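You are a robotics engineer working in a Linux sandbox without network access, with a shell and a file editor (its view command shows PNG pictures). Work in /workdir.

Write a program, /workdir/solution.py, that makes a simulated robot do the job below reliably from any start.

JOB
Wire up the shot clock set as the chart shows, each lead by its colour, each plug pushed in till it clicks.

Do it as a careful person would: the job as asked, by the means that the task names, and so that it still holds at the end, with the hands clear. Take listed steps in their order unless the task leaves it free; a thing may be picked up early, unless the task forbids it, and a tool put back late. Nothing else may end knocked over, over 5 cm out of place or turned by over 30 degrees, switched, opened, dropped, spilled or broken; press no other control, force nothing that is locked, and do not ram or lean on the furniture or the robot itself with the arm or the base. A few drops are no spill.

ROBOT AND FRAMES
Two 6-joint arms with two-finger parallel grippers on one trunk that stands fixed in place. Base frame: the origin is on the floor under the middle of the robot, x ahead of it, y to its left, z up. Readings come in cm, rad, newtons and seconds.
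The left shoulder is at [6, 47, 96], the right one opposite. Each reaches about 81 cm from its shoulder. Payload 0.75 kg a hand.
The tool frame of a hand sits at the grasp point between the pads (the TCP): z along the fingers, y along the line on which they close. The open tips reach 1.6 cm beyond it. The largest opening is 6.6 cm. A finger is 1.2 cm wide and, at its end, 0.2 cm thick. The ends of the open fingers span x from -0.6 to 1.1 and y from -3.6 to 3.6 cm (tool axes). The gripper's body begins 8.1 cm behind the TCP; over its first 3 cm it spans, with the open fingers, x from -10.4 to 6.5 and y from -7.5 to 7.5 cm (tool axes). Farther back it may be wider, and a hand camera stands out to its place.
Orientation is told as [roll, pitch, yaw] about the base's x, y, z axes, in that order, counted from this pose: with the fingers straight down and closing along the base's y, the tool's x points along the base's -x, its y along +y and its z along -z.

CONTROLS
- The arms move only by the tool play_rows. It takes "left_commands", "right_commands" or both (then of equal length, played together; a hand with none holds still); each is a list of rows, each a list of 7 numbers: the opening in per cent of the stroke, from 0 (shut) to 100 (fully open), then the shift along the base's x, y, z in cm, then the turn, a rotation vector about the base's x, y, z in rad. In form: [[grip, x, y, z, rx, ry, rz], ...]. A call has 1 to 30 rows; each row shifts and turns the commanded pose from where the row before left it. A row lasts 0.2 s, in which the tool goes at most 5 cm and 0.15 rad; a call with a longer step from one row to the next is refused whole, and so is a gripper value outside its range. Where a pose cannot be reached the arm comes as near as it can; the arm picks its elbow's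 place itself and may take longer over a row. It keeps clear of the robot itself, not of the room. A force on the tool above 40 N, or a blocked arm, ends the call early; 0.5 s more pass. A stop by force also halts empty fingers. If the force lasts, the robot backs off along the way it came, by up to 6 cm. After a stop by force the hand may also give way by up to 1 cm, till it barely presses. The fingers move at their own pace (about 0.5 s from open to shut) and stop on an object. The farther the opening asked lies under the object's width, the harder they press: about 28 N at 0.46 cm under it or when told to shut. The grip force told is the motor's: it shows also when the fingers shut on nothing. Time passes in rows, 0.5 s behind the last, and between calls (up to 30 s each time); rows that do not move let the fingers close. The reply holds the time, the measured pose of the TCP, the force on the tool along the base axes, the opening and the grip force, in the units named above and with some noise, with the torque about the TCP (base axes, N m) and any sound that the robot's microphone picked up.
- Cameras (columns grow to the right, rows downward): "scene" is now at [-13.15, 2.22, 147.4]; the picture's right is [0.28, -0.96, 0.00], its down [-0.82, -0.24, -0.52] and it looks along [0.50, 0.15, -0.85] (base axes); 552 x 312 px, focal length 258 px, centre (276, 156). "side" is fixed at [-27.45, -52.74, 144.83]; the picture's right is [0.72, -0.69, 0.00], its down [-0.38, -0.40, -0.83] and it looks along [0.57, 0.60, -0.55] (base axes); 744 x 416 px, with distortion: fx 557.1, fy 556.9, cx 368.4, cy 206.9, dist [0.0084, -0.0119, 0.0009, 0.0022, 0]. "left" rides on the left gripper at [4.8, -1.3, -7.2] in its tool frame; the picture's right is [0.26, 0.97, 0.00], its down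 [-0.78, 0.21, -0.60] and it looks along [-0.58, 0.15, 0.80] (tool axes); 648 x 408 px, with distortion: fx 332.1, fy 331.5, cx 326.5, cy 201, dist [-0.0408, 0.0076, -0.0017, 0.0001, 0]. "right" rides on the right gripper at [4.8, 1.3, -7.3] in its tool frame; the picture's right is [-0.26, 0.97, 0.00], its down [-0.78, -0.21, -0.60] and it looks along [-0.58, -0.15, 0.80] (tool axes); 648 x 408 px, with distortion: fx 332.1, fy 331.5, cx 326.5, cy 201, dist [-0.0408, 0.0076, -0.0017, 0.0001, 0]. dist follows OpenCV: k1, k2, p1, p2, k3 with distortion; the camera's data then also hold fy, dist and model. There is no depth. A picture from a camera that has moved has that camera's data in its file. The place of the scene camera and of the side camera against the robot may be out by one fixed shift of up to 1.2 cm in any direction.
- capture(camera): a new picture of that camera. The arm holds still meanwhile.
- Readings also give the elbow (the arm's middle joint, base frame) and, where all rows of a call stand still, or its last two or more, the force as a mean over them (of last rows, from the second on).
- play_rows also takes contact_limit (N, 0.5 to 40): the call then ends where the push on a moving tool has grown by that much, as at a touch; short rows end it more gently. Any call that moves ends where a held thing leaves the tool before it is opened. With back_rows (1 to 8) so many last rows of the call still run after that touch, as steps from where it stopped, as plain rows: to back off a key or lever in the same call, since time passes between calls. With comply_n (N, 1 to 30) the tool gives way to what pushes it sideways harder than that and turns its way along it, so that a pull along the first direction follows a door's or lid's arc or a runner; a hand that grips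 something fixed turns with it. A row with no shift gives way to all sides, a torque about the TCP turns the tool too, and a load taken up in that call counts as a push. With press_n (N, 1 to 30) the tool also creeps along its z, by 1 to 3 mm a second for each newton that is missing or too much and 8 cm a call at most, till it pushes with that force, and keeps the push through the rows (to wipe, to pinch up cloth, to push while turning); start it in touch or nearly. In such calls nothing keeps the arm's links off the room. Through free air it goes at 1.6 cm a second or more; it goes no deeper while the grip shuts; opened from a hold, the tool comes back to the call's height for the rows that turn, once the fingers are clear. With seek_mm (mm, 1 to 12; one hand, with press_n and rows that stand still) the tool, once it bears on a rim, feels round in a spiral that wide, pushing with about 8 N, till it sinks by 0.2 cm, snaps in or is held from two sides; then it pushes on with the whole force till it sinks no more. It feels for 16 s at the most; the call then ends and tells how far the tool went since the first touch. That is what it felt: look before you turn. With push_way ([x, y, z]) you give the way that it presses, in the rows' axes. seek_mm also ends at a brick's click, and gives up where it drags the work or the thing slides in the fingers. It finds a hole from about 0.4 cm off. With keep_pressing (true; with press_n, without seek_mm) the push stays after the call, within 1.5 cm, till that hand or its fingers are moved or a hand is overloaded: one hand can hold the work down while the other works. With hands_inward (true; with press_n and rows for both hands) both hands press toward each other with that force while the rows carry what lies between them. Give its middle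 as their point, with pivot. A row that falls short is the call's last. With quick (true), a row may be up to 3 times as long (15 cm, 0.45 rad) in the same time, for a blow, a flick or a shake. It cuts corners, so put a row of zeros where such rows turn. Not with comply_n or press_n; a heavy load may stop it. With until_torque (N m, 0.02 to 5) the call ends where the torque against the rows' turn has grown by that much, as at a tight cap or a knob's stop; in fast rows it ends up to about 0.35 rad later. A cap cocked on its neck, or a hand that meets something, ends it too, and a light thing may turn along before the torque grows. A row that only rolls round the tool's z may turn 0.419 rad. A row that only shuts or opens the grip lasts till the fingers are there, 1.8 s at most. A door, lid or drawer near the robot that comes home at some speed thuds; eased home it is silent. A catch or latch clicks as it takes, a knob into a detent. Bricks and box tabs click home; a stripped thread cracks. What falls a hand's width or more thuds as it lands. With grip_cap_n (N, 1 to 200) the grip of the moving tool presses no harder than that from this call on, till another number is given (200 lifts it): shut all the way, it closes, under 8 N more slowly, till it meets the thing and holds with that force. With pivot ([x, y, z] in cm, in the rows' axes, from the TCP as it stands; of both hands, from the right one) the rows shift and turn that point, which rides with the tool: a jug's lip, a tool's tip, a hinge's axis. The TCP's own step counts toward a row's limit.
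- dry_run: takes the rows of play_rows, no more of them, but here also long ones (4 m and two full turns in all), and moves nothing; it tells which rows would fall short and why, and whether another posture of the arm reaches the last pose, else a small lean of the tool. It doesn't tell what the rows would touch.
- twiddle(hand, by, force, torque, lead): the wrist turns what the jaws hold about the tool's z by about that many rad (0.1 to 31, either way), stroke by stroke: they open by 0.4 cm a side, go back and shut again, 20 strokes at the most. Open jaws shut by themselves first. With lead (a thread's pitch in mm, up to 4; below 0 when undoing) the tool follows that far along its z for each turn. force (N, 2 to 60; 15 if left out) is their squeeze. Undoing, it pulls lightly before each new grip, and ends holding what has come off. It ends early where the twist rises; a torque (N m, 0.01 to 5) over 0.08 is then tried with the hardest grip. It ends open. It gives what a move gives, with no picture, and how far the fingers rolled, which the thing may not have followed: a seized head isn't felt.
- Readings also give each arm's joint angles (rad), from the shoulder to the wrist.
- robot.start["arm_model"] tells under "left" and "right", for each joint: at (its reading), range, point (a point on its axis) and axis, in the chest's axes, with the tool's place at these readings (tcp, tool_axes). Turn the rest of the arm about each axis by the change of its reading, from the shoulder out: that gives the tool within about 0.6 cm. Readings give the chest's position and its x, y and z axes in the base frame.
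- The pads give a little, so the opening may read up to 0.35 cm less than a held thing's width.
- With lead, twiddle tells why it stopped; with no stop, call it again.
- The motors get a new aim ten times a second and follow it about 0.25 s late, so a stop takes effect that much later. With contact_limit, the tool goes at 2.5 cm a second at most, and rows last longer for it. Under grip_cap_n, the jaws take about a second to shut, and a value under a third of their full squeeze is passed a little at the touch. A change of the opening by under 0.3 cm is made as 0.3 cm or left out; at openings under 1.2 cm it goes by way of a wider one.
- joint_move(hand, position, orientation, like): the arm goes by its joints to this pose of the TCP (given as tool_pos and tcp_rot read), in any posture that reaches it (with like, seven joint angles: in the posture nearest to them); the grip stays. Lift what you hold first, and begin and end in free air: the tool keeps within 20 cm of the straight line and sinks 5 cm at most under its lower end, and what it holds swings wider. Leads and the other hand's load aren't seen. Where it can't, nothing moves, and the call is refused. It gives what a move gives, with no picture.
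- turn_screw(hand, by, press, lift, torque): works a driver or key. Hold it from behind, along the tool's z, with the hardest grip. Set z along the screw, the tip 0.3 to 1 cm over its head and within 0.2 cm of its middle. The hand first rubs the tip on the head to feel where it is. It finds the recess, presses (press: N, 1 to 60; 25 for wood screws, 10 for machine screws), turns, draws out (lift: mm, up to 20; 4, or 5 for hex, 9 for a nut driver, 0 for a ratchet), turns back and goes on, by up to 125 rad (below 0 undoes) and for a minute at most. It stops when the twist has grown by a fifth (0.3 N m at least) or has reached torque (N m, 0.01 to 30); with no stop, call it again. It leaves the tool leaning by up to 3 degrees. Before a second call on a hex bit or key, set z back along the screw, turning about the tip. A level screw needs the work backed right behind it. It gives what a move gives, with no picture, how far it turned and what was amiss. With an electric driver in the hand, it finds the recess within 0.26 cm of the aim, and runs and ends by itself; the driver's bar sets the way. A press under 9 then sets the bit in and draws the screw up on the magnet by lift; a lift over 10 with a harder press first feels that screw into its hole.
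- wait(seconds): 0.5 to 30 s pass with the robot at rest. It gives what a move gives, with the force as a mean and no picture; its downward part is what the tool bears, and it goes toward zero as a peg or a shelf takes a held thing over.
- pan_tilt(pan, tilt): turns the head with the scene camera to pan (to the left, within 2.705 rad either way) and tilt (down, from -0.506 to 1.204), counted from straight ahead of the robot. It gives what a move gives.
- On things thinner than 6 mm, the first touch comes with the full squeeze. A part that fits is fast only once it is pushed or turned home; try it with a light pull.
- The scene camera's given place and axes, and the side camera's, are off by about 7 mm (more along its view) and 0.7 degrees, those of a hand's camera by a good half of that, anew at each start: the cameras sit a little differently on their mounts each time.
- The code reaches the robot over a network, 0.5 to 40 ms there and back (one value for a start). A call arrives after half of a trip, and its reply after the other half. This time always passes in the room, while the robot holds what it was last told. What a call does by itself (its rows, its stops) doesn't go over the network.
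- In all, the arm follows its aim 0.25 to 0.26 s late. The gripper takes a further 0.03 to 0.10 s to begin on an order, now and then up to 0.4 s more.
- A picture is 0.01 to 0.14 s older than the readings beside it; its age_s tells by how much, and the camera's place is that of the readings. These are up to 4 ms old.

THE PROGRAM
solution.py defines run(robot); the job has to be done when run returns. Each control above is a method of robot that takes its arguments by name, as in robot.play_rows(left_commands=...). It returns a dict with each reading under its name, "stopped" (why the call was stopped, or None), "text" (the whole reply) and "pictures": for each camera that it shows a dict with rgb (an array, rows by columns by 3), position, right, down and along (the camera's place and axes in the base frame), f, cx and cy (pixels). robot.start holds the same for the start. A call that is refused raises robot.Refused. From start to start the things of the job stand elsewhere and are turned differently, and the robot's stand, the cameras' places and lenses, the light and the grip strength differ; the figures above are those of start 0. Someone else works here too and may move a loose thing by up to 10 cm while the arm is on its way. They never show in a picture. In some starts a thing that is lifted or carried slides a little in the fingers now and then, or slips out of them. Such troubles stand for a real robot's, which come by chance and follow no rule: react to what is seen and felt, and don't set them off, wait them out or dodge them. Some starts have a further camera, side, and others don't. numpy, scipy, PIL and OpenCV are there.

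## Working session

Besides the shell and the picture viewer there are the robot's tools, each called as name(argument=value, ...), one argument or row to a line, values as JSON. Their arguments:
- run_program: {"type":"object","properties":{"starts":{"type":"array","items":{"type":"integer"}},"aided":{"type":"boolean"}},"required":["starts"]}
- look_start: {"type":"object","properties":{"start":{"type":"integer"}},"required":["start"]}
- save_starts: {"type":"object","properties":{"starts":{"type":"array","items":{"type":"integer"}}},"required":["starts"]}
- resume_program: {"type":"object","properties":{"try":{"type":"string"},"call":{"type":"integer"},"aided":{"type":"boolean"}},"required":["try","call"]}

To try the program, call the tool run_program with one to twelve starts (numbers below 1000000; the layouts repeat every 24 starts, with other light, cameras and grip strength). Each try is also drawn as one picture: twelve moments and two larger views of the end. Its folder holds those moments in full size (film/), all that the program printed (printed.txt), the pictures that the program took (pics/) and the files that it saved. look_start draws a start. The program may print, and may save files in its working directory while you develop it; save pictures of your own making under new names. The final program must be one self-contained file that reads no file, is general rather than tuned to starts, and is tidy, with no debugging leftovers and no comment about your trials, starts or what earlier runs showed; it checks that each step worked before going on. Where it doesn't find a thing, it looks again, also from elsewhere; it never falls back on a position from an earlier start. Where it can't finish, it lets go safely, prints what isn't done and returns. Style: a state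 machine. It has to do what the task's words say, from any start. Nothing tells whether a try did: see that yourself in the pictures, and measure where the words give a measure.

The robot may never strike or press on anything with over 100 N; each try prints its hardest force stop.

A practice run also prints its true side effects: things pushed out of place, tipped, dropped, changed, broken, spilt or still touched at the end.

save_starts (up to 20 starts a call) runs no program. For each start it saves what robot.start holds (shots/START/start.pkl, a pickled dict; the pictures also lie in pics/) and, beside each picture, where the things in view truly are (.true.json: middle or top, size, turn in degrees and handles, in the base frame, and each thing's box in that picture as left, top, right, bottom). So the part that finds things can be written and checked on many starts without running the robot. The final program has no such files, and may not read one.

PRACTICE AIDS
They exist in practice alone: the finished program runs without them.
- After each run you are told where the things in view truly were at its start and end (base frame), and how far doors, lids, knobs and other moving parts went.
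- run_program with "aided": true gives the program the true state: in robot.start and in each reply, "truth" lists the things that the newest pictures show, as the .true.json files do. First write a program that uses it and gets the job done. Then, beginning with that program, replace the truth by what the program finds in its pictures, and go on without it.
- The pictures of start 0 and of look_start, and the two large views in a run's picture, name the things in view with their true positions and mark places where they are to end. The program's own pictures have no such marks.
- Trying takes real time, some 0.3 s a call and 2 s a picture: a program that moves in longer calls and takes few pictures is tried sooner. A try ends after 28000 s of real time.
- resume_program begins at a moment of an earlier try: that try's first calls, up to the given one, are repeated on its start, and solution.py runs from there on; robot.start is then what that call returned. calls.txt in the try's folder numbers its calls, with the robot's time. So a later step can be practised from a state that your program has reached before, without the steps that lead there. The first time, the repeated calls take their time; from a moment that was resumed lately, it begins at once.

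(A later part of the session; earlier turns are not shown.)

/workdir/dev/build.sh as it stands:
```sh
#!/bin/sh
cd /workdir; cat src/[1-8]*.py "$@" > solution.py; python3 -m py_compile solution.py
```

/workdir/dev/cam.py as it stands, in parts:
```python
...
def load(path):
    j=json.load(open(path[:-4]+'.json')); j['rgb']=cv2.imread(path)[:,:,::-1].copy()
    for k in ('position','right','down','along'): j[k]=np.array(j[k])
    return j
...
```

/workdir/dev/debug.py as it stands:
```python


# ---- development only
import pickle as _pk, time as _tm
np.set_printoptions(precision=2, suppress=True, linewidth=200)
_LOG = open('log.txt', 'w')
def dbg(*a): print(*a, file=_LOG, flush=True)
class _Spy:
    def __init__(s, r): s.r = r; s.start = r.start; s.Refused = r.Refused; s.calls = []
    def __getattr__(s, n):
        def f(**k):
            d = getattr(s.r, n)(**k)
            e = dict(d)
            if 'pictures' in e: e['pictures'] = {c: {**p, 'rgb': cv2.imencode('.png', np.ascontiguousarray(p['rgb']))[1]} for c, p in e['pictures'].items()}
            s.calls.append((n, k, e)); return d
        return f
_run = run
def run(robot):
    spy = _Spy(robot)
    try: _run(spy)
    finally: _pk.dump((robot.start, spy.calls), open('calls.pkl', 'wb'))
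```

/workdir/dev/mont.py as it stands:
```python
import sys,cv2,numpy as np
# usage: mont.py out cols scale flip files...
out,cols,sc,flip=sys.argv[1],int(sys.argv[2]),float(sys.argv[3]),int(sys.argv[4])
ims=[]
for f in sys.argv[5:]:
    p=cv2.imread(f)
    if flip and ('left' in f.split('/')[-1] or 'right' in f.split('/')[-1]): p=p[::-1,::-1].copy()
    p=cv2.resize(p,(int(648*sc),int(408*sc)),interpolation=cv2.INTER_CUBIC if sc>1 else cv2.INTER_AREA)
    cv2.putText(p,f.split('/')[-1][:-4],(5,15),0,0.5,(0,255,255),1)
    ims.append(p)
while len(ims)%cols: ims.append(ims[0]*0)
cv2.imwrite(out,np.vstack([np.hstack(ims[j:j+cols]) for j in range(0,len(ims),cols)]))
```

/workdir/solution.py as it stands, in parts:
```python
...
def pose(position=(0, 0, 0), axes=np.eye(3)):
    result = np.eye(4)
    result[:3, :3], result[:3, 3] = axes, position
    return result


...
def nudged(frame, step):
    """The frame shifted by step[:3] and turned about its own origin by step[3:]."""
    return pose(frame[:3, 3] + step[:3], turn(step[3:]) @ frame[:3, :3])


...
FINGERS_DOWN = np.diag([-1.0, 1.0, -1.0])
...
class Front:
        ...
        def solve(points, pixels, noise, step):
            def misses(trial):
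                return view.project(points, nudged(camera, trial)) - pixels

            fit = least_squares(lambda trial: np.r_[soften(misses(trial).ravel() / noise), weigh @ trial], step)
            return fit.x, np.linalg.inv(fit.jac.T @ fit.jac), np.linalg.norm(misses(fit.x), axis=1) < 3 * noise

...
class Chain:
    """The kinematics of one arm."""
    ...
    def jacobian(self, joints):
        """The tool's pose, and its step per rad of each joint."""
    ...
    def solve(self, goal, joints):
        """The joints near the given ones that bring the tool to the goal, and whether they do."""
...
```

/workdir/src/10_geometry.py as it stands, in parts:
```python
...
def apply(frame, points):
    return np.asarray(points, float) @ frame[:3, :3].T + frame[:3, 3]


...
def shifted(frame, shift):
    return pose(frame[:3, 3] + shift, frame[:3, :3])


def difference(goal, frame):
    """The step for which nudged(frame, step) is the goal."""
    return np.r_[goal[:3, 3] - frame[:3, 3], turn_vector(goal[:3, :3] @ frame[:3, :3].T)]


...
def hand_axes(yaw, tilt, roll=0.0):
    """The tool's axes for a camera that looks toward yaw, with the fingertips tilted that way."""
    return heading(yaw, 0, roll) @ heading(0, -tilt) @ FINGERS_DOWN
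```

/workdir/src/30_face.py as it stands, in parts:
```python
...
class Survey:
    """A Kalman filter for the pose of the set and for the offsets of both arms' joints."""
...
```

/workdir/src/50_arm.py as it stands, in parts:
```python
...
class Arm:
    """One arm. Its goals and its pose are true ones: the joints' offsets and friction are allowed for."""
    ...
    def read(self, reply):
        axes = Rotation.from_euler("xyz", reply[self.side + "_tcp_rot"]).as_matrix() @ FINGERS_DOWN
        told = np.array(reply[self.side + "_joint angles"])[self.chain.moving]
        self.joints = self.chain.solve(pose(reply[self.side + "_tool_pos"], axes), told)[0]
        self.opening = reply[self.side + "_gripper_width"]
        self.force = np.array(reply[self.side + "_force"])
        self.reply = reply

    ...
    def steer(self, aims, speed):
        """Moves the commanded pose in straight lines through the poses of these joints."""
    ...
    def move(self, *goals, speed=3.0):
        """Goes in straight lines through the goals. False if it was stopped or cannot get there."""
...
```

View /workdir/dev/a.png

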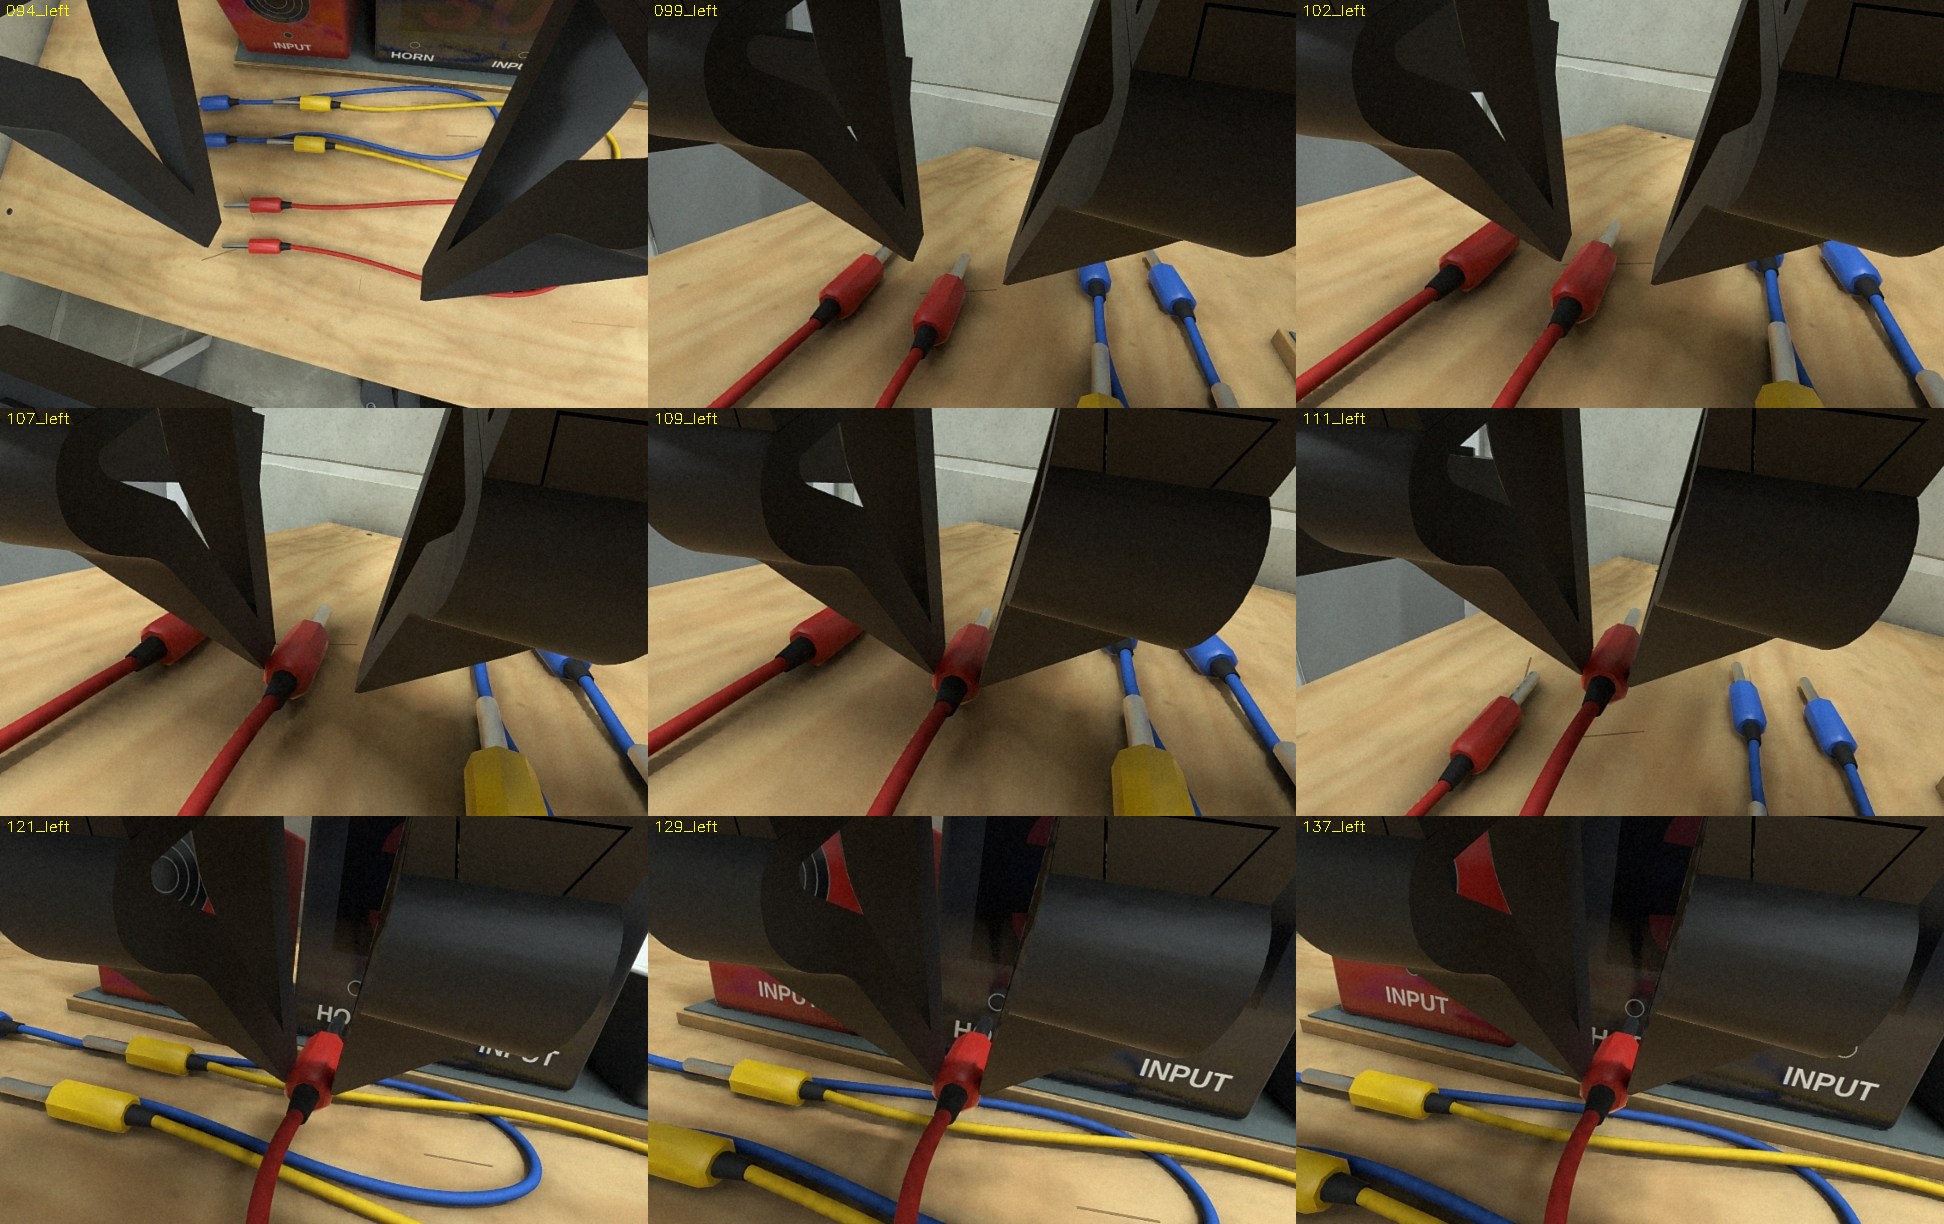

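```bash
cd /workdir && cat > dev/crop.py <<'E'
import sys,cv2,numpy as np
# usage: crop.py out cols scale x0 y0 x1 y1 (in upright picture) files...
out,cols,sc=sys.argv[1],int(sys.argv[2]),float(sys.argv[3]); x0,y0,x1,y1=map(int,sys.argv[4:8])
ims=[]
for f in sys.argv[8:]:
    p=cv2.imread(f)
    if 'left' in f.split('/')[-1] or 'right' in f.split('/')[-1]: p=p[::-1,::-1].copy()
    p=cv2.resize(p[y0:y1,x0:x1],None,fx=sc,fy=sc,interpolation=cv2.INTER_CUBIC)
    cv2.putText(p,f.split('/')[-1][:-4],(5,15),0,0.5,(0,255,255),1)
    ims.append(p)
while len(ims)%cols: ims.append(ims[0]*0)
cv2.imwrite(out,np.vstack([np.hstack(ims[j:j+cols]) for j in range(0,len(ims),cols)]))
E
P=runs/006_start3/pics; python3 dev/crop.py dev/a.png 4 3.5 250 160 380 340 $P/107_left.png $P/109_left.png $P/111_left.png $P/137_left.png
cat > dev/j1.py <<'E'
import pickle,sys,numpy as np
sys.path.insert(0,'/workdir')
from solution import *
st,calls=pickle.load(open('runs/006_start3/calls.pkl','rb'))
np.set_printoptions(precision=2,suppress=True,linewidth=220)
ch=Chain(st['arm_model']['left'],np.array(st['chest position']))
def P(r): return pose(r['left_tool_pos'],Rotation.from_euler('xyz',r['left_tcp_rot']).as_matrix()@FINGERS_DOWN)
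cmd=P(st); q=ch.solve(cmd,np.array(st['left_joint angles'])[ch.moving])[0]; qc=q.copy()
for i,(n,k,r) in enumerate(calls):
    if n=='play_rows' and 'left_commands' in k:
        for row in k['left_commands']: cmd=nudged(cmd,np.array(row[1:]))
        q0,qc0=q,qc
        qc=ch.solve(cmd,qc)[0]; q=ch.solve(P(r),np.array(r['left_joint angles'])[ch.moving])[0]
        J=ch.jacobian(q)[1]; tau=J.T@np.r_[np.array(r['left_force'])/100,r['left_torque']]
        if i<34 or i>100: print(i+1,len(k['left_commands']),'dcmd',np.degrees(qc-qc0),'dq',np.degrees(q-q0),'cmd-q',np.degrees(qc-q),'tau',tau)
E
cd /workdir/dev && cd .. && python3 dev/j1.py; rm -f log.txt
```

```text
2 4 dcmd [ -4.38 -11.33   5.42   0.17   5.19  -4.53] dq [ -3.69 -10.85   5.03  -0.03   5.07  -3.87] cmd-q [-0.68 -0.48  0.39  0.2   0.13 -0.65] tau [ 0.06 -0.15 -2.55  0.09 -1.66  0.05]
5 6 dcmd [14.64 22.36 -0.26  3.6  -7.84 14.38] dq [14.1  21.28  0.72  3.47 -7.37 14.1 ] cmd-q [-0.14  0.6  -0.59  0.33 -0.34 -0.37] tau [ 0.16  0.73  3.2  -0.15  1.84 -0.03]
9 4 dcmd [  6.83  -2.4    2.79  -5.95 -20.08   8.02] dq [  6.85  -1.52   2.16  -5.7  -20.05   7.99] cmd-q [-0.16 -0.28  0.05  0.08 -0.37 -0.34] tau [ 0.16  0.2  -3.28  0.16 -2.01  0.08]
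10 2 dcmd [-0.    1.57 -1.65  1.15  0.   -0.  ] dq [-0.07  0.66 -0.62  0.96 -0.34 -0.05] cmd-q [-0.09  0.63 -0.98  0.27 -0.03 -0.29] tau [-0.07  0.64  3.49 -0.1   2.14 -0.05]
11 2 dcmd [-0.02 -2.01  1.57 -1.21  0.67  0.  ] dq [ 0.11 -1.16  0.7  -1.16  0.27  0.19] cmd-q [-0.22 -0.22 -0.12  0.23  0.36 -0.48] tau [ 0.01 -0.16 -3.37  0.04 -2.3   0.06]
12 2 dcmd [-0.27  2.55 -1.73  1.35  0.   -0.  ] dq [-0.1   1.82 -1.06  1.22  0.26 -0.13] cmd-q [-0.39  0.51 -0.78  0.36  0.1  -0.35] tau [ 0.39  0.86  3.55  0.18  1.59 -0.05]
13 2 dcmd [ 0.2  -2.67  1.93 -1.27 -0.67  0.  ] dq [-0.07 -1.4   0.87 -1.04 -0.42 -0.06] cmd-q [-0.13 -0.76  0.28  0.14 -0.15 -0.3 ] tau [-0.28 -0.09 -3.49 -0.07 -1.97  0.09]
14 2 dcmd [ 0.    2.13 -1.54  1.18  0.89 -0.  ] dq [ 0.02  0.97 -0.51  1.05  0.49  0.01] cmd-q [-0.15  0.4  -0.75  0.27  0.25 -0.31] tau [-0.25  1.    3.32 -0.03  1.39  0.01]
16 6 dcmd [ 12.1   11.5   19.68 -55.51 -43.62  70.62] dq [ 11.91  11.01  19.07 -55.28 -42.92  70.47] cmd-q [ 0.04  0.89 -0.14  0.03 -0.45 -0.15] tau [ 0.15 -1.43 -2.06 -0.17 -0.27  0.02]
17 2 dcmd [ 0.17  0.49 -1.99  1.17 -0.    0.2 ] dq [ 0.29  0.71 -1.35  0.64  0.13  0.54] cmd-q [-0.08  0.67 -0.78  0.56 -0.58 -0.49] tau [-0.37 -0.04  2.27  0.14  0.91 -0.04]
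18 2 dcmd [-0.32 -1.93  1.96 -0.87  0.   -1.05] dq [ 0.05 -0.83  1.26 -1.44  0.05 -0.06] cmd-q [-0.45 -0.44 -0.08  1.12 -0.62 -1.48] tau [ 0.37  0.76 -2.53 -0.11 -1.03  0.11]
19 2 dcmd [-0.    2.3  -1.9   1.94 -0.   -0.32] dq [-0.07  1.38 -1.13  1.36 -0.11  0.21] cmd-q [-0.38  0.48 -0.86  1.7  -0.51 -2.01] tau [-0.09 -0.47  1.76  0.23  0.68  0.07]
20 2 dcmd [-0.   -2.48  1.82 -0.8   0.   -0.02] dq [-0.01 -1.47  0.99 -0.79 -0.02  0.23] cmd-q [-0.37 -0.52 -0.03  1.69 -0.49 -2.27] tau [ 0.13  0.69 -2.41 -0.23 -1.04 -0.01]
21 2 dcmd [-0.1   2.39 -1.77  1.37 -0.    0.01] dq [-0.18  1.41 -0.95  1.38 -0.1  -0.5 ] cmd-q [-0.29  0.46 -0.84  1.68 -0.39 -1.75] tau [-0.01  0.4   2.93  0.18  0.99 -0.1 ]
23 7 dcmd [ 20.29  13.96 -29.28  23.51  26.61   5.51] dq [ 20.35  14.27 -29.51  24.37  26.74   4.54] cmd-q [-0.36  0.14 -0.61  0.82 -0.52 -0.78] tau [-0.39  0.46  3.47  0.38  1.68 -0.04]
24 2 dcmd [-0.47 -2.01  1.53 -1.56 -1.47  0.27] dq [-0.46 -0.56  0.69 -1.37 -1.3   0.32] cmd-q [-0.36 -1.31  0.23  0.63 -0.69 -0.83] tau [ 0.49  1.09 -2.55 -0.18 -1.9   0.06]
25 2 dcmd [ 0.4   1.94 -1.75  1.21  1.23 -0.  ] dq [ 0.21  0.58 -0.68  0.66  0.71  0.38] cmd-q [-0.18  0.05 -0.84  1.18 -0.18 -1.21] tau [-0.76  0.44  3.37  0.27  1.7  -0.07]
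26 2 dcmd [ 0.   -2.03  1.52 -0.85 -0.88 -0.75] dq [-0.02 -0.69  0.54 -0.41 -0.43 -0.74] cmd-q [-0.15 -1.3   0.14  0.73 -0.63 -1.21] tau [ 0.82  1.06 -2.87 -0.1  -1.95  0.11]
27 2 dcmd [ 0.    2.05 -1.62  0.95  0.95  1.02] dq [ 0.01  0.6  -1.09  1.02  1.24  0.49] cmd-q [-0.16  0.15 -0.38  0.67 -0.92 -0.69] tau [-0.03  0.13  2.14  0.24  1.32 -0.08]
28 2 dcmd [-0.   -1.95  2.07 -1.46 -1.69 -0.  ] dq [-0.01 -0.67  1.59 -1.34 -1.88  0.06] cmd-q [-0.16 -1.13  0.1   0.54 -0.74 -0.75] tau [ 0.75  0.89 -3.04 -0.17 -1.91  0.09]
30 6 dcmd [ -0.95   1.3  -16.    28.35  12.34 -52.26] dq [ -0.78   0.29 -15.61  28.04  11.68 -52.31] cmd-q [-0.32 -0.12 -0.29  0.85 -0.08 -0.71] tau [ 0.21  1.02  3.92  0.11  2.11 -0.04]
31 2 dcmd [-0.   -2.39  2.22 -1.08 -0.74  1.37] dq [-0.01 -0.93  1.52 -0.65 -0.58  1.08] cmd-q [-0.32 -1.57  0.41  0.42 -0.23 -0.41] tau [ 0.31  0.12 -4.18  0.09 -2.7   0.06]
32 2 dcmd [ 0.18  1.94 -1.9   0.97  1.24 -1.1 ] dq [ 0.    0.16 -0.56  0.86  0.49 -0.85] cmd-q [-0.14  0.21 -0.93  0.52  0.52 -0.67] tau [ 0.    0.83  4.07  0.02  2.3  -0.05]
33 2 dcmd [ 0.03  0.08 -0.05 -1.3   0.05  1.15] dq [-0.    0.23 -0.19 -1.46  0.37  1.01] cmd-q [-0.11  0.05 -0.79  0.68  0.2  -0.53] tau [-0.28  1.1   3.9   0.12  2.07  0.01]
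34 2 dcmd [ 0.03 -1.85  1.44  1.56 -1.02 -1.26] dq [-0.01 -0.22  0.19  1.22 -0.37 -0.72] cmd-q [-0.07 -1.57  0.46  1.02 -0.45 -1.07] tau [ 0.12 -0.04 -4.32 -0.19 -2.75 -0.04]
102 2 dcmd [ 0.   -2.15  1.73  1.05 -0.   -1.02] dq [-0.09 -0.78  0.8   0.77 -0.16 -0.88] cmd-q [-0.28 -1.06  0.26  0.48 -0.81 -0.66] tau [ 0.66  1.26 -2.38 -0.18 -0.99  0.07]
103 2 dcmd [ 0.22  2.04 -1.67 -1.12  0.68  1.26] dq [ 0.03  0.54 -0.66 -0.97  0.1   0.98] cmd-q [-0.09  0.44 -0.76  0.33 -0.23 -0.39] tau [-0.38 -0.56  1.86  0.3   0.43  0.07]
104 2 dcmd [-0.   -1.9   1.59  1.26  0.   -1.13] dq [-0.04 -0.63  0.71  1.15 -0.04 -1.27] cmd-q [-0.05 -0.84  0.12  0.44 -0.19 -0.25] tau [ 0.59  1.56 -2.21 -0.31 -1.1  -0.06]
106 3 dcmd [-3.06  4.1  -6.    4.13 -1.38 -6.81] dq [-2.9   3.1  -5.09  2.6  -1.05 -5.07] cmd-q [-0.21  0.16 -0.79  1.97 -0.52 -1.99] tau [-0.33 -0.28  2.56  0.2   1.   -0.07]
107 2 dcmd [ 0.33 -2.4   1.69  1.53  1.14 -1.74] dq [ 0.09 -0.97  0.56  2.24  0.92 -2.3 ] cmd-q [ 0.03 -1.27  0.34  1.26 -0.31 -1.42] tau [ 0.36  1.65 -1.97 -0.27 -1.11 -0.06]
108 2 dcmd [-0.    1.97 -1.47 -1.41 -1.18  1.27] dq [ 0.    0.48 -0.39 -1.55 -0.97  1.25] cmd-q [ 0.03  0.23 -0.75  1.41 -0.52 -1.4 ] tau [-0.58 -0.57  2.27  0.32  1.02  0.08]
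109 2 dcmd [ 0.04 -1.91  1.52  1.55  1.19 -1.38] dq [-0.   -0.49  0.38  2.81  0.83 -2.51] cmd-q [ 0.07 -1.19  0.39  0.14 -0.16 -0.26] tau [ 0.22  1.89 -2.1  -0.28 -1.12 -0.05]
110 2 dcmd [ 0.04  1.99 -1.47 -2.67 -1.04  2.53] dq [ 0.18  0.41 -0.22 -3.69 -0.54  3.8 ] cmd-q [-0.07  0.39 -0.87  1.16 -0.66 -1.53] tau [-0.78 -0.43  2.4   0.32  1.14  0.08]
111 2 dcmd [-0.34 -1.82  1.35  2.42  0.9  -2.66] dq [-0.25 -0.32  0.19  2.81  0.44 -3.38] cmd-q [-0.15 -1.12  0.29  0.76 -0.21 -0.81] tau [ 0.7   1.66 -2.14 -0.24 -1.29 -0.04]
113 2 dcmd [-0.84  2.62 -3.02  0.85 -1.08 -1.48] dq [-0.84  1.22 -1.74  1.53 -0.85 -1.82] cmd-q [-0.15  0.28 -0.98  0.08 -0.43 -0.47] tau [0.21 0.24 4.23 0.48 1.21 0.01]
114 2 dcmd [-0.   -2.01  1.32 -1.39  1.12  1.05] dq [ 0.47 -0.28  0.34 -2.15  0.97  1.35] cmd-q [-0.62 -1.44  0.    0.84 -0.29 -0.78] tau [ 1.61  2.06 -1.54 -0.01 -1.67  0.03]
115 2 dcmd [ 0.   -0.02 -1.61  2.17 -1.22 -1.72] dq [-0.25 -0.18 -0.43  2.66 -0.97 -1.03] cmd-q [-0.37 -1.28 -1.18  0.35 -0.54 -1.47] tau [0.64 2.67 3.26 0.59 0.38 0.15]
116 2 dcmd [-0.22  1.86  1.41 -1.9   1.14  0.  ] dq [ 0.34  0.59  0.17 -3.15  0.69  0.26] cmd-q [-0.93 -0.01  0.06  1.6  -0.1  -1.74] tau [ 1.51 -1.66 -0.64  0.1  -0.78  0.06]
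117 2 dcmd [ 0.   -2.13 -1.35  2.65 -0.95  0.01] dq [-0.43 -0.44 -0.2   3.1  -0.44  0.09] cmd-q [-0.5  -1.71 -1.09  1.14 -0.61 -1.82] tau [1.13 4.05 3.3  0.51 0.03 0.04]
118 2 dcmd [-0.13 -0.    1.44 -1.84  0.89 -0.01] dq [ 0.1  -0.17  0.48 -2.28  0.17 -0.05] cmd-q [-0.73 -1.54 -0.13  1.58  0.1  -1.78] tau [ 1.33  1.87 -1.83  0.08 -1.45  0.16]
```

View /workdir/dev/a.png

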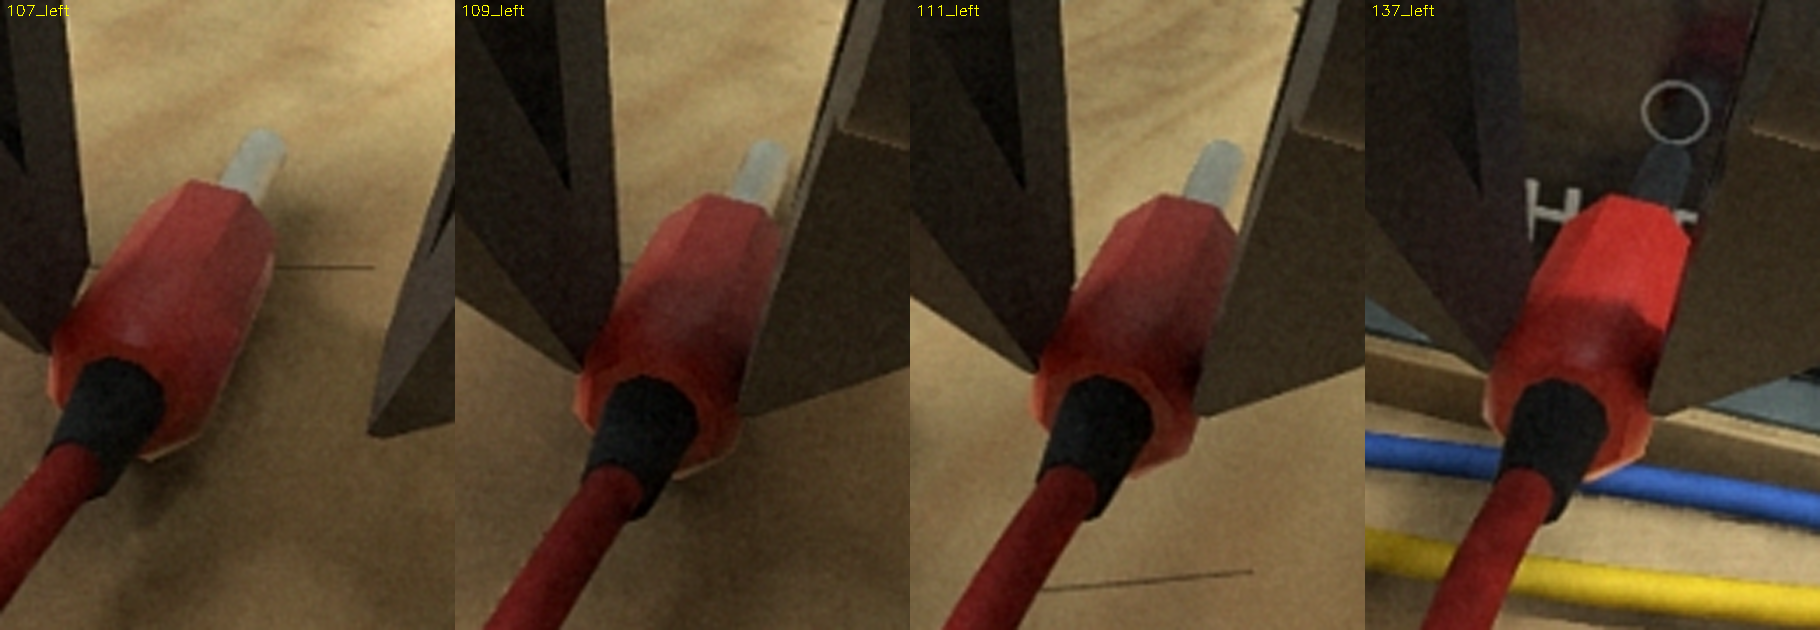

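```bash
cd /workdir && cat > dev/exp2.py <<'E'

def run(robot):
    sv=Survey(); L=Arm(robot,'left',sv); R=Arm(robot,'right',sv)
    R.move(pose((34,-34,100),hand_axes(0,0))); L.move(pose((30,48,104),hand_axes(0,0)))
    g=pose((38,22,90),hand_axes(0,30)); L.move(g)
    a0=L.aim.copy()
    for j in range(6):
        amp=[.06,.15,.15,.1,.1,.1][j]; rec=[]
        for d in [1]*12+[-1]*18+[1]*6:
            a=L.aim.copy(); a[j]+=np.radians(amp*d); L.steer([a],3); rec.append(np.degrees(np.r_[L.aim[j]-a0[j],L.joints-a0]))
        rec=np.array(rec); dbg('joint',j); dbg(rec[:,0]); dbg(rec[:,1+j]); dbg(' others ptp',np.ptp(rec[:,1:],axis=0))
    for t in (1,1,3,10):
        L.read(robot.wait(seconds=t)); dbg('wait',t,np.degrees(L.joints-L.aim))
    # tracking with integral action
    for y,z in ((22,86),(33,86),(8,86)):
        g=pose((34,y,z),hand_axes(0,30)); L.move(shifted(g,[-3,0,2])); L.move(g)
        for k in range(1,16):
            h=shifted(g,[.4*k,0,0]); w=L.chain.solve(h,L.joints)[0]
            L.steer([L.aim+w-L.joints],3); e=difference(L.tool,h); dbg(k,e[:3],np.degrees(e[3:]),'tip',apply(L.tool,[-3,0,4])-apply(h,[-3,0,4]),'F',L.force,np.degrees(L.aim-L.joints))
E
dev/build.sh dev/exp2.py dev/debug.py
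```

```text
(no output)
```

run_program(
  starts=[3],
)

```text
start 3: the program ran to its end; ended at 271 s after 274 calls; force stops 0; side effects: none; picture: runs/007_start3/film.png
truly, at the start (base frame, cm): blue lead middle [44.8, 30.7, 73.3]; blue plug middle [39.7, 46.8, 73.8], turned 13.0 degrees; blue plug middle [43.8, 47.7, 73.7], turned 2.0 degrees; red lead middle [34.4, 22.5, 73.4]; red plug middle [30.3, 38.8, 73.7], turned 21.0 degrees; red plug middle [34.2, 39.6, 73.7], turned 24.0 degrees; yellow lead middle [44.3, 20.1, 73.4]; yellow plug middle [41.1, 36.7, 73.7], turned 35.0 degrees; yellow plug middle [45.4, 37.1, 73.7], turned 6.0 degrees; white lead middle [38.3, -26.7, 74.3]; white plug middle [42.3, -11.9, 74.8], turned -2.0 degrees; game horn middle [54.5, 39.3, 79.8], turned -88.0 degrees; shot clock middle [55.2, 23.4, 80.8], turned -88.0 degrees; possession arrow middle [57.1, -23.6, 79.8], turned -88.0 degrees; hand switch board middle [38.4, -23.8, 73.5], turned -92.0 degrees
truly, at the end (base frame, cm): blue lead middle [44.8, 30.7, 73.3]; blue plug middle [39.7, 46.8, 73.8], turned 13.0 degrees; blue plug middle [43.8, 47.7, 73.7], turned 2.0 degrees; red lead middle [34.4, 22.5, 73.4]; red plug middle [30.3, 38.8, 73.7], turned 21.0 degrees; red plug middle [34.2, 39.6, 73.7], turned 24.0 degrees; yellow lead middle [44.3, 20.1, 73.4]; yellow plug middle [41.1, 36.7, 73.7], turned 35.0 degrees; yellow plug middle [45.4, 37.1, 73.7], turned 6.0 degrees; white lead middle [38.3, -26.7, 74.3]; white plug middle [42.3, -11.9, 74.8], turned -2.0 degrees; game console middle [56.4, -0.1, 77.3], turned -88.0 degrees; shot clock set board middle [56.2, 6.4, 73.5], turned -88.0 degrees; shot clock middle [55.2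, 23.4, 80.8], turned -88.0 degrees; hand switch middle [35.3, -11.7, 75.3], turned -92.0 degrees; hand switch board middle [38.4, -23.8, 73.5], turned -92.0 degrees
```

```bash
cd /workdir && cat runs/007_start3/log.txt
```

```text
joint 0
[ 0.06  0.12  0.18  0.24  0.3   0.36  0.42  0.48  0.54  0.6   0.66  0.72  0.66  0.6   0.54  0.48  0.42  0.36  0.3   0.24  0.18  0.12  0.06  0.   -0.06 -0.12 -0.18 -0.24 -0.3  -0.36 -0.3  -0.24 -0.18
 -0.12 -0.06  0.  ]
[-0.15  0.02  0.15  0.15  0.15  0.31  0.48  0.48  0.49  0.49  0.59  0.59  0.59  0.59  0.59  0.59  0.6   0.58  0.5   0.41  0.41  0.35  0.12  0.12 -0.02 -0.02 -0.1  -0.17 -0.18 -0.18 -0.18 -0.23 -0.23
 -0.23 -0.12 -0.12]
 others ptp [0.83 0.32 0.24 0.84 0.25 1.19]
joint 1
[ 0.15  0.3   0.45  0.6   0.75  0.9   1.05  1.2   1.35  1.5   1.65  1.8   1.65  1.5   1.35  1.2   1.05  0.9   0.75  0.6   0.45  0.3   0.15  0.   -0.15 -0.3  -0.45 -0.6  -0.75 -0.9  -0.75 -0.6  -0.45
 -0.3  -0.15  0.  ]
[0.06 0.18 0.21 0.37 0.4  0.55 0.79 0.8  1.18 1.19 1.33 1.57 1.56 1.59 1.57 1.56 1.53 1.58 1.58 1.59 1.41 1.35 1.19 1.08 0.95 0.65 0.54 0.28 0.17 0.09 0.09 0.06 0.09 0.08 0.09 0.05]
 others ptp [0.23 1.54 0.18 0.88 0.58 1.19]
joint 2
[ 0.15  0.3   0.45  0.6   0.75  0.9   1.05  1.2   1.35  1.5   1.65  1.8   1.65  1.5   1.35  1.2   1.05  0.9   0.75  0.6   0.45  0.3   0.15  0.   -0.15 -0.3  -0.45 -0.6  -0.75 -0.9  -0.75 -0.6  -0.45
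 -0.3  -0.15  0.  ]
[ 0.48  0.45  0.44  0.42  0.71  1.15  1.2   1.17  1.36  1.27  1.32  1.82  1.82  1.83  1.8   1.81  1.83  1.47  1.35  1.23  1.08  0.95  0.65  0.62  0.52  0.35  0.23 -0.11 -0.11 -0.26 -0.28 -0.3  -0.25
 -0.25 -0.27 -0.03]
 others ptp [0.19 0.1  2.13 0.91 0.38 1.43]
joint 3
[ 0.1  0.2  0.3  0.4  0.5  0.6  0.7  0.8  0.9  1.   1.1  1.2  1.1  1.   0.9  0.8  0.7  0.6  0.5  0.4  0.3  0.2  0.1  0.  -0.1 -0.2 -0.3 -0.4 -0.5 -0.6 -0.5 -0.4 -0.3 -0.2 -0.1  0. ]
[-0.76 -0.76 -0.97 -0.97  0.18  0.18  0.18  0.18  0.2   0.2   0.4   0.45  0.44  0.44  0.39  0.16  0.16  0.16  0.16 -0.24 -0.24 -0.24 -0.24 -0.87 -0.87 -0.87 -1.06 -1.04 -1.04 -1.04 -1.04 -1.04 -1.04
 -1.04 -1.03 -0.92]
 others ptp [0.12 0.09 0.31 1.51 0.28 0.93]
joint 4
[ 0.1  0.2  0.3  0.4  0.5  0.6  0.7  0.8  0.9  1.   1.1  1.2  1.1  1.   0.9  0.8  0.7  0.6  0.5  0.4  0.3  0.2  0.1  0.  -0.1 -0.2 -0.3 -0.4 -0.5 -0.6 -0.5 -0.4 -0.3 -0.2 -0.1  0. ]
[ 0.43  0.43  0.43  0.44  0.44  0.84  0.84  0.84  0.84  0.84  1.43  1.28  1.28  1.28  1.28  1.28  1.49  1.    1.    1.    0.76  0.77  0.77  0.17  0.17  0.17  0.16  0.16 -0.08 -0.18 -0.18 -0.18 -0.18
 -0.18 -0.22 -0.14]
 others ptp [0.11 0.15 0.2  0.66 1.71 0.75]
joint 5
[ 0.1  0.2  0.3  0.4  0.5  0.6  0.7  0.8  0.9  1.   1.1  1.2  1.1  1.   0.9  0.8  0.7  0.6  0.5  0.4  0.3  0.2  0.1  0.  -0.1 -0.2 -0.3 -0.4 -0.5 -0.6 -0.5 -0.4 -0.3 -0.2 -0.1  0. ]
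[1.06 1.06 1.06 0.91 0.91 0.91 0.91 0.91 0.96 0.96 0.96 0.96 0.96 0.96 0.96 1.15 1.15 1.28 1.28 0.99 0.92 0.85 0.83 0.83 0.83 0.41 0.41 0.41 0.41 0.07 0.05 0.05 0.08 0.08 0.08 0.03]
 others ptp [0.16 0.05 0.08 0.43 0.48 1.25]
wait 1 [-0.03  0.05  0.37 -0.54 -0.    0.03]
wait 1 [-0.03  0.05  0.37 -0.54 -0.    0.03]
wait 3 [-0.03  0.05  0.37 -0.54 -0.    0.03]
wait 10 [-0.03  0.05  0.37 -0.54 -0.    0.03]
1 [ 0.04 -0.02 -0.1 ] [ 0.1   0.21 -0.4 ] tip [ 0.03 -0.05 -0.12] F [-4.6  5.3  1.2] [ 0.07  0.3  -0.9   0.42 -0.28  0.03]
2 [-0.03 -0.07  0.15] [-0.3  -0.2  -0.06] tip [-0.02 -0.08  0.17] F [-4.5  6.5  0.3] [-0.03  0.58 -1.01  0.58 -0.16 -0.22]
3 [ 0.07 -0.08 -0.02] [-0.05 -0.02 -0.03] tip [ 0.07 -0.08 -0.02] F [-6.5  7.4  0.9] [-0.    0.42 -0.83  0.6  -0.1  -0.21]
4 [-0.07  0.06 -0.03] [ 0.1  -0.02  0.06] tip [-0.07  0.07 -0.03] F [-5.5  5.8  0.4] [-0.09  0.46 -0.99  0.78 -0.18 -0.47]
5 [ 0.07  0.06 -0.05] [0.15 0.09 0.2 ] tip [ 0.07  0.08 -0.06] F [-6.9  6.9  1.9] [ 0.02  0.3  -0.84  0.64 -0.35 -0.36]
6 [-0.04 -0.08 -0.01] [ 0.1  -0.19  0.17] tip [-0.03 -0.06  0.01] F [-6.1  6.1  2.4] [-0.27  0.17 -0.75  1.07 -0.62 -1.09]
7 [0.03 0.07 0.02] [-0.1   0.09 -0.23] tip [0.03 0.05 0.01] F [-6.6  6.6  2.1] [-0.04  0.32 -0.89  0.84 -0.32 -0.54]
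8 [ 0.03 -0.09  0.05] [-0.25 -0.02  0.03] tip [ 0.03 -0.1   0.05] F [-6.5  7.7  1.3] [-0.03  0.34 -0.8   0.72 -0.2  -0.55]
9 [ 0.01 -0.   -0.05] [ 0.1  -0.02  0.17] tip [ 0.01  0.02 -0.05] F [-5.4  6.4  1.4] [-0.09  0.2  -0.72  0.87 -0.35 -0.85]
10 [-0.08 -0.03 -0.04] [ 0.15 -0.19  0.09] tip [-0.07 -0.02 -0.02] F [-6.1  7.1  1.2] [-0.37  0.13 -0.81  1.46 -0.52 -1.65]
11 [ 0.02 -0.01  0.01] [-0.    0.21  0.  ] tip [ 0.01 -0.01 -0.01] F [-7.2  7.4  2.4] [-0.28  0.1  -0.65  0.93 -0.61 -1.07]
12 [-0.05  0.08  0.01] [-0.    0.26 -0.  ] tip [-0.06  0.08 -0.01] F [-6.6  6.1  1.7] [-0.15  0.24 -0.71  0.35 -0.63 -0.45]
13 [-0.06 -0.11 -0.01] [-0.15 -0.42 -0.03] tip [-0.05 -0.12  0.02] F [-6.4  6.5  2.2] [-0.45  0.24 -0.94  1.38 -0.42 -1.71]
14 [ 0.09 -0.11  0.07] [-0.1  -0.08 -0.06] tip [ 0.09 -0.12  0.08] F [-7.1  7.2  0.1] [-0.45  0.18 -0.69  1.3  -0.43 -1.57]
15 [ 0.11  0.04 -0.05] [ 0.1   0.09 -0.06] tip [ 0.11  0.04 -0.06] F [-6.9  7.2  1.1] [-0.27  0.01 -0.52  1.11 -0.42 -1.15]
1 [ 0.02  0.03 -0.01] [-0.1   0.09  0.52] tip [ 0.02  0.07 -0.02] F [-5.2  4.8  1.5] [-0.07  0.64 -0.59 -0.17 -0.68 -0.17]
2 [-0.   -0.04  0.02] [-0.1  -0.14 -0.46] tip [ 0.   -0.08  0.03] F [-7.5  3.4  1.7] [ 0.01  0.76 -0.74  0.1  -0.28 -0.01]
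3 [ 0.1   0.05 -0.03] [ 0.25 -0.02  0.14] tip [ 0.1   0.07 -0.03] F [-3.7  2.7  1. ] [ 0.05  0.52 -0.56  0.36 -0.51 -0.24]
4 [-0.09 -0.1  -0.01] [ 0.15 -0.14 -0.09] tip [-0.09 -0.1   0.  ] F [-6.6  2.9  2.7] [-0.39  0.51 -0.64  1.04 -0.72 -1.11]
5 [-0.02  0.08 -0.06] [-0.15  0.15 -0.09] tip [-0.03  0.07 -0.07] F [-6.9  3.1  0.5] [-0.08  0.54 -0.78  0.67 -0.36 -0.54]
6 [-0.03 -0.09 -0.06] [-0.2  -0.02 -0.11] tip [-0.03 -0.11 -0.06] F [-7.   3.2  1.2] [-0.15  0.46 -0.86  0.92 -0.06 -0.88]
7 [-0.03  0.01  0.07] [-0.1  -0.02 -0.06] tip [-0.03  0.    0.07] F [-8.3  3.4  1.9] [-0.11  0.67 -0.94  0.65 -0.01 -0.55]
8 [ 0.04 -0.06 -0.03] [ 0.15 -0.19  0.37] tip [ 0.05 -0.02 -0.01] F [-5.3  3.9  1.3] [-0.45  0.43 -0.82  1.67 -0.36 -2.08]
9 [-0.01  0.03  0.06] [ 0.25  0.21 -0.03] tip [-0.02  0.04  0.04] F [-8.   4.6  1.9] [-0.46  0.5  -0.63  0.83 -0.79 -1.09]
10 [ 0.03  0.03 -0.06] [-0.2   0.09  0.06] tip [ 0.03  0.03 -0.07] F [-7.   3.4  1.3] [-0.24  0.41 -0.64  0.58 -0.51 -0.84]
11 [-0.02 -0.05  0.06] [-0.15 -0.02 -0.09] tip [-0.02 -0.06  0.06] F [-7.8  2.8  1.1] [-0.26  0.56 -0.67  0.3  -0.42 -0.56]
12 [ 0.01 -0.09 -0.07] [ 0.1  -0.14 -0.17] tip [ 0.01 -0.1  -0.06] F [-7.   4.3  1.6] [-0.46  0.36 -0.68  1.12 -0.34 -1.35]
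13 [ 0.05  0.09 -0.07] [ 0.25 -0.14 -0.14] tip [ 0.05  0.09 -0.06] F [-7.3  3.4  0.6] [-0.38  0.22 -0.75  1.97 -0.25 -1.89]
14 [-0.03  0.07  0.05] [-0.15  0.21  0.09] tip [-0.04  0.07  0.03] F [-6.9  3.6  2.7] [-0.17  0.4  -0.75  0.93 -0.28 -0.84]
15 [-0.02 -0.08  0.03] [-0.25  0.09 -0.03] tip [-0.02 -0.09  0.02] F [-6.9  3.5  1.2] [-0.17  0.46 -0.71  0.27 -0.17 -0.29]
1 [-0.03 -0.16  0.1 ] [-0.2  -0.37 -0.86] tip [-0.02 -0.24  0.13] F [-3.3  6.2  2.8] [-0.5   0.21 -0.83  0.9  -0.52 -0.78]
2 [ 0.09  0.   -0.1 ] [-0.35  0.09  0.09] tip [ 0.09 -0.01 -0.11] F [-6.  10.4  0.5] [-0.31  0.16 -0.95  0.85 -0.04 -0.9 ]
3 [-0.1  -0.02  0.07] [-0.1   0.21  0.06] tip [-0.11 -0.02  0.05] F [-5.8 10.6  1.1] [-0.35  0.3  -0.94  0.5  -0.13 -0.74]
4 [-0.01 -0.01  0.01] [ 0.15 -0.02  0.2 ] tip [-0.01  0.01  0.01] F [-4.9  8.8  2. ] [-0.42  0.19 -0.74  0.5  -0.47 -0.86]
5 [-0.02  0.02 -0.06] [ 0.35 -0.08  0.09] tip [-0.02  0.04 -0.05] F [-5.6 10.   1.4] [-0.54  0.01 -0.59  0.66 -0.84 -0.98]
6 [0.14 0.05 0.  ] [ 0.1   0.09 -0.34] tip [ 0.14  0.03 -0.01] F [-5.6  8.9  2.5] [-0.29  0.01 -0.56  0.5  -0.67 -0.3 ]
7 [-0.1  -0.07  0.02] [-0.1  -0.08 -0.06] tip [-0.1  -0.08  0.03] F [-5.5 10.1  1.4] [-0.46  0.07 -0.64  0.62 -0.6  -0.53]
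8 [0.11 0.05 0.04] [-0.    0.09  0.11] tip [0.11 0.06 0.03] F [-5.3  9.8  1.2] [-0.28  0.06 -0.51  0.42 -0.69 -0.29]
9 [-0.    0.05 -0.02] [-0.    0.09  0.11] tip [-0.    0.06 -0.03] F [-6.2  9.9  2.2] [-0.23  0.08 -0.54  0.31 -0.71 -0.28]
10 [ 0.01 -0.11  0.05] [-0.   -0.19 -0.11] tip [ 0.02 -0.12  0.07] F [-5.4  9.1  2.4] [-0.34  0.01 -0.38  0.52 -0.76 -0.38]
11 [ 0.05  0.07 -0.11] [0.1  0.03 0.06] tip [ 0.05  0.08 -0.11] F [-5.3  9.5  2.4] [-0.26 -0.11 -0.41  0.56 -0.72 -0.4 ]
12 [-0.08  0.    0.  ] [-0.1   0.03 -0.06] tip [-0.08 -0.01 -0.  ] F [-6.4  9.7  2. ] [-0.31  0.01 -0.6   0.54 -0.58 -0.46]
13 [-0.05 -0.04 -0.07] [ 0.    0.03 -0.11] tip [-0.05 -0.05 -0.07] F [-7.   9.6  1.7] [-0.37 -0.05 -0.64  0.54 -0.48 -0.46]
14 [ 0.02 -0.11  0.07] [-0.2   0.03 -0.11] tip [ 0.02 -0.13  0.07] F [-6.4 11.7  1.2] [-0.35 -0.05 -0.48  0.36 -0.38 -0.25]
15 [ 0.04  0.08 -0.07] [ 0.15 -0.19  0.2 ] tip [ 0.05  0.1  -0.05] F [-5.8 10.7  1.4] [-0.37 -0.13 -0.56  0.76 -0.45 -0.71]
```

```bash
cd /workdir && ls shots/0 shots/0/pics; python3 dev/mont.py dev/a.png 4 0.75 1 shots/{0,2,5,6,12,17,22,31}/pics/000_left.png runs/006_start3/pics/{008,058,066,082}_right.png
```

```text
shots/0:
pics
start.pkl

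shots/0/pics:
000_left.json
000_left.png
000_left.true.json
000_right.json
000_right.png
000_right.true.json
000_scene.json
000_scene.png
000_scene.true.json
000_side.json
000_side.png
000_side.true.json
```

View /workdir/dev/a.png

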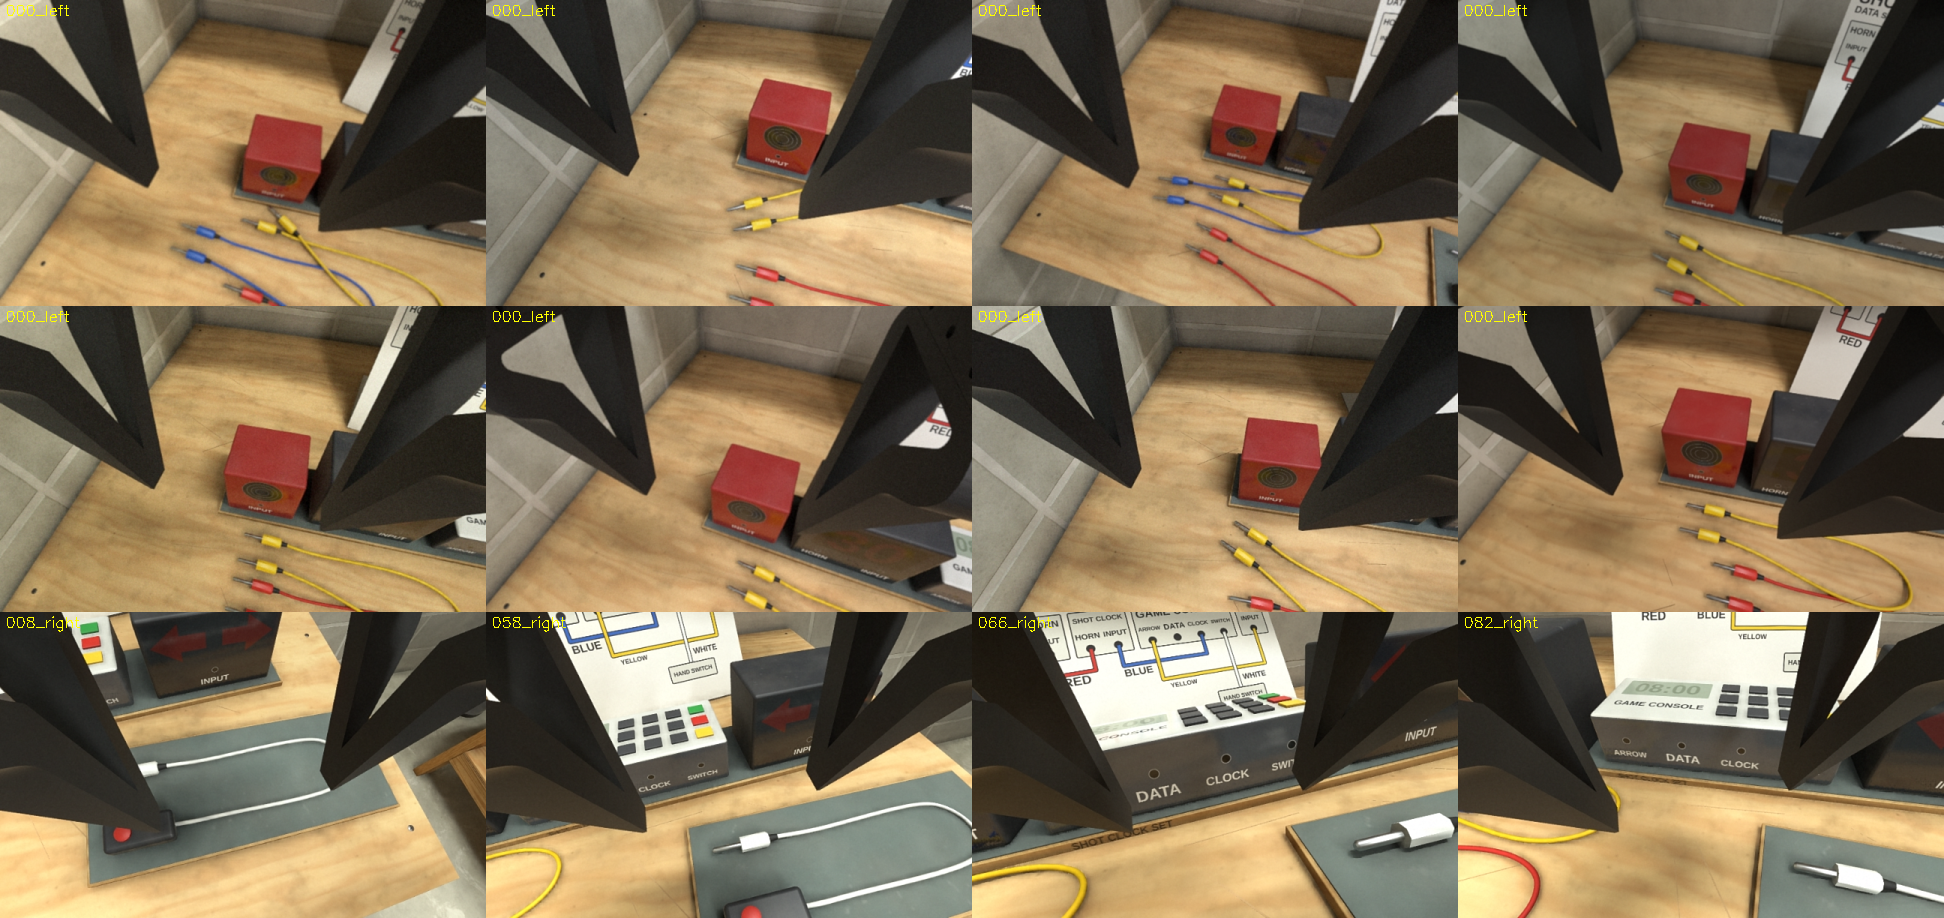

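```bash
cd /workdir && P=runs/006_start3/pics; python3 dev/crop.py dev/a1.png 1 5 0 200 260 330 $P/121_left.png; python3 dev/crop.py dev/a2.png 1 5 388 240 648 370 $P/066_right.png; python3 -c "
import cv2,numpy as np
cv2.imwrite('dev/a.png',np.vstack([cv2.imread('dev/a1.png'),cv2.imread('dev/a2.png')]))"
```

```text
(no output)
```

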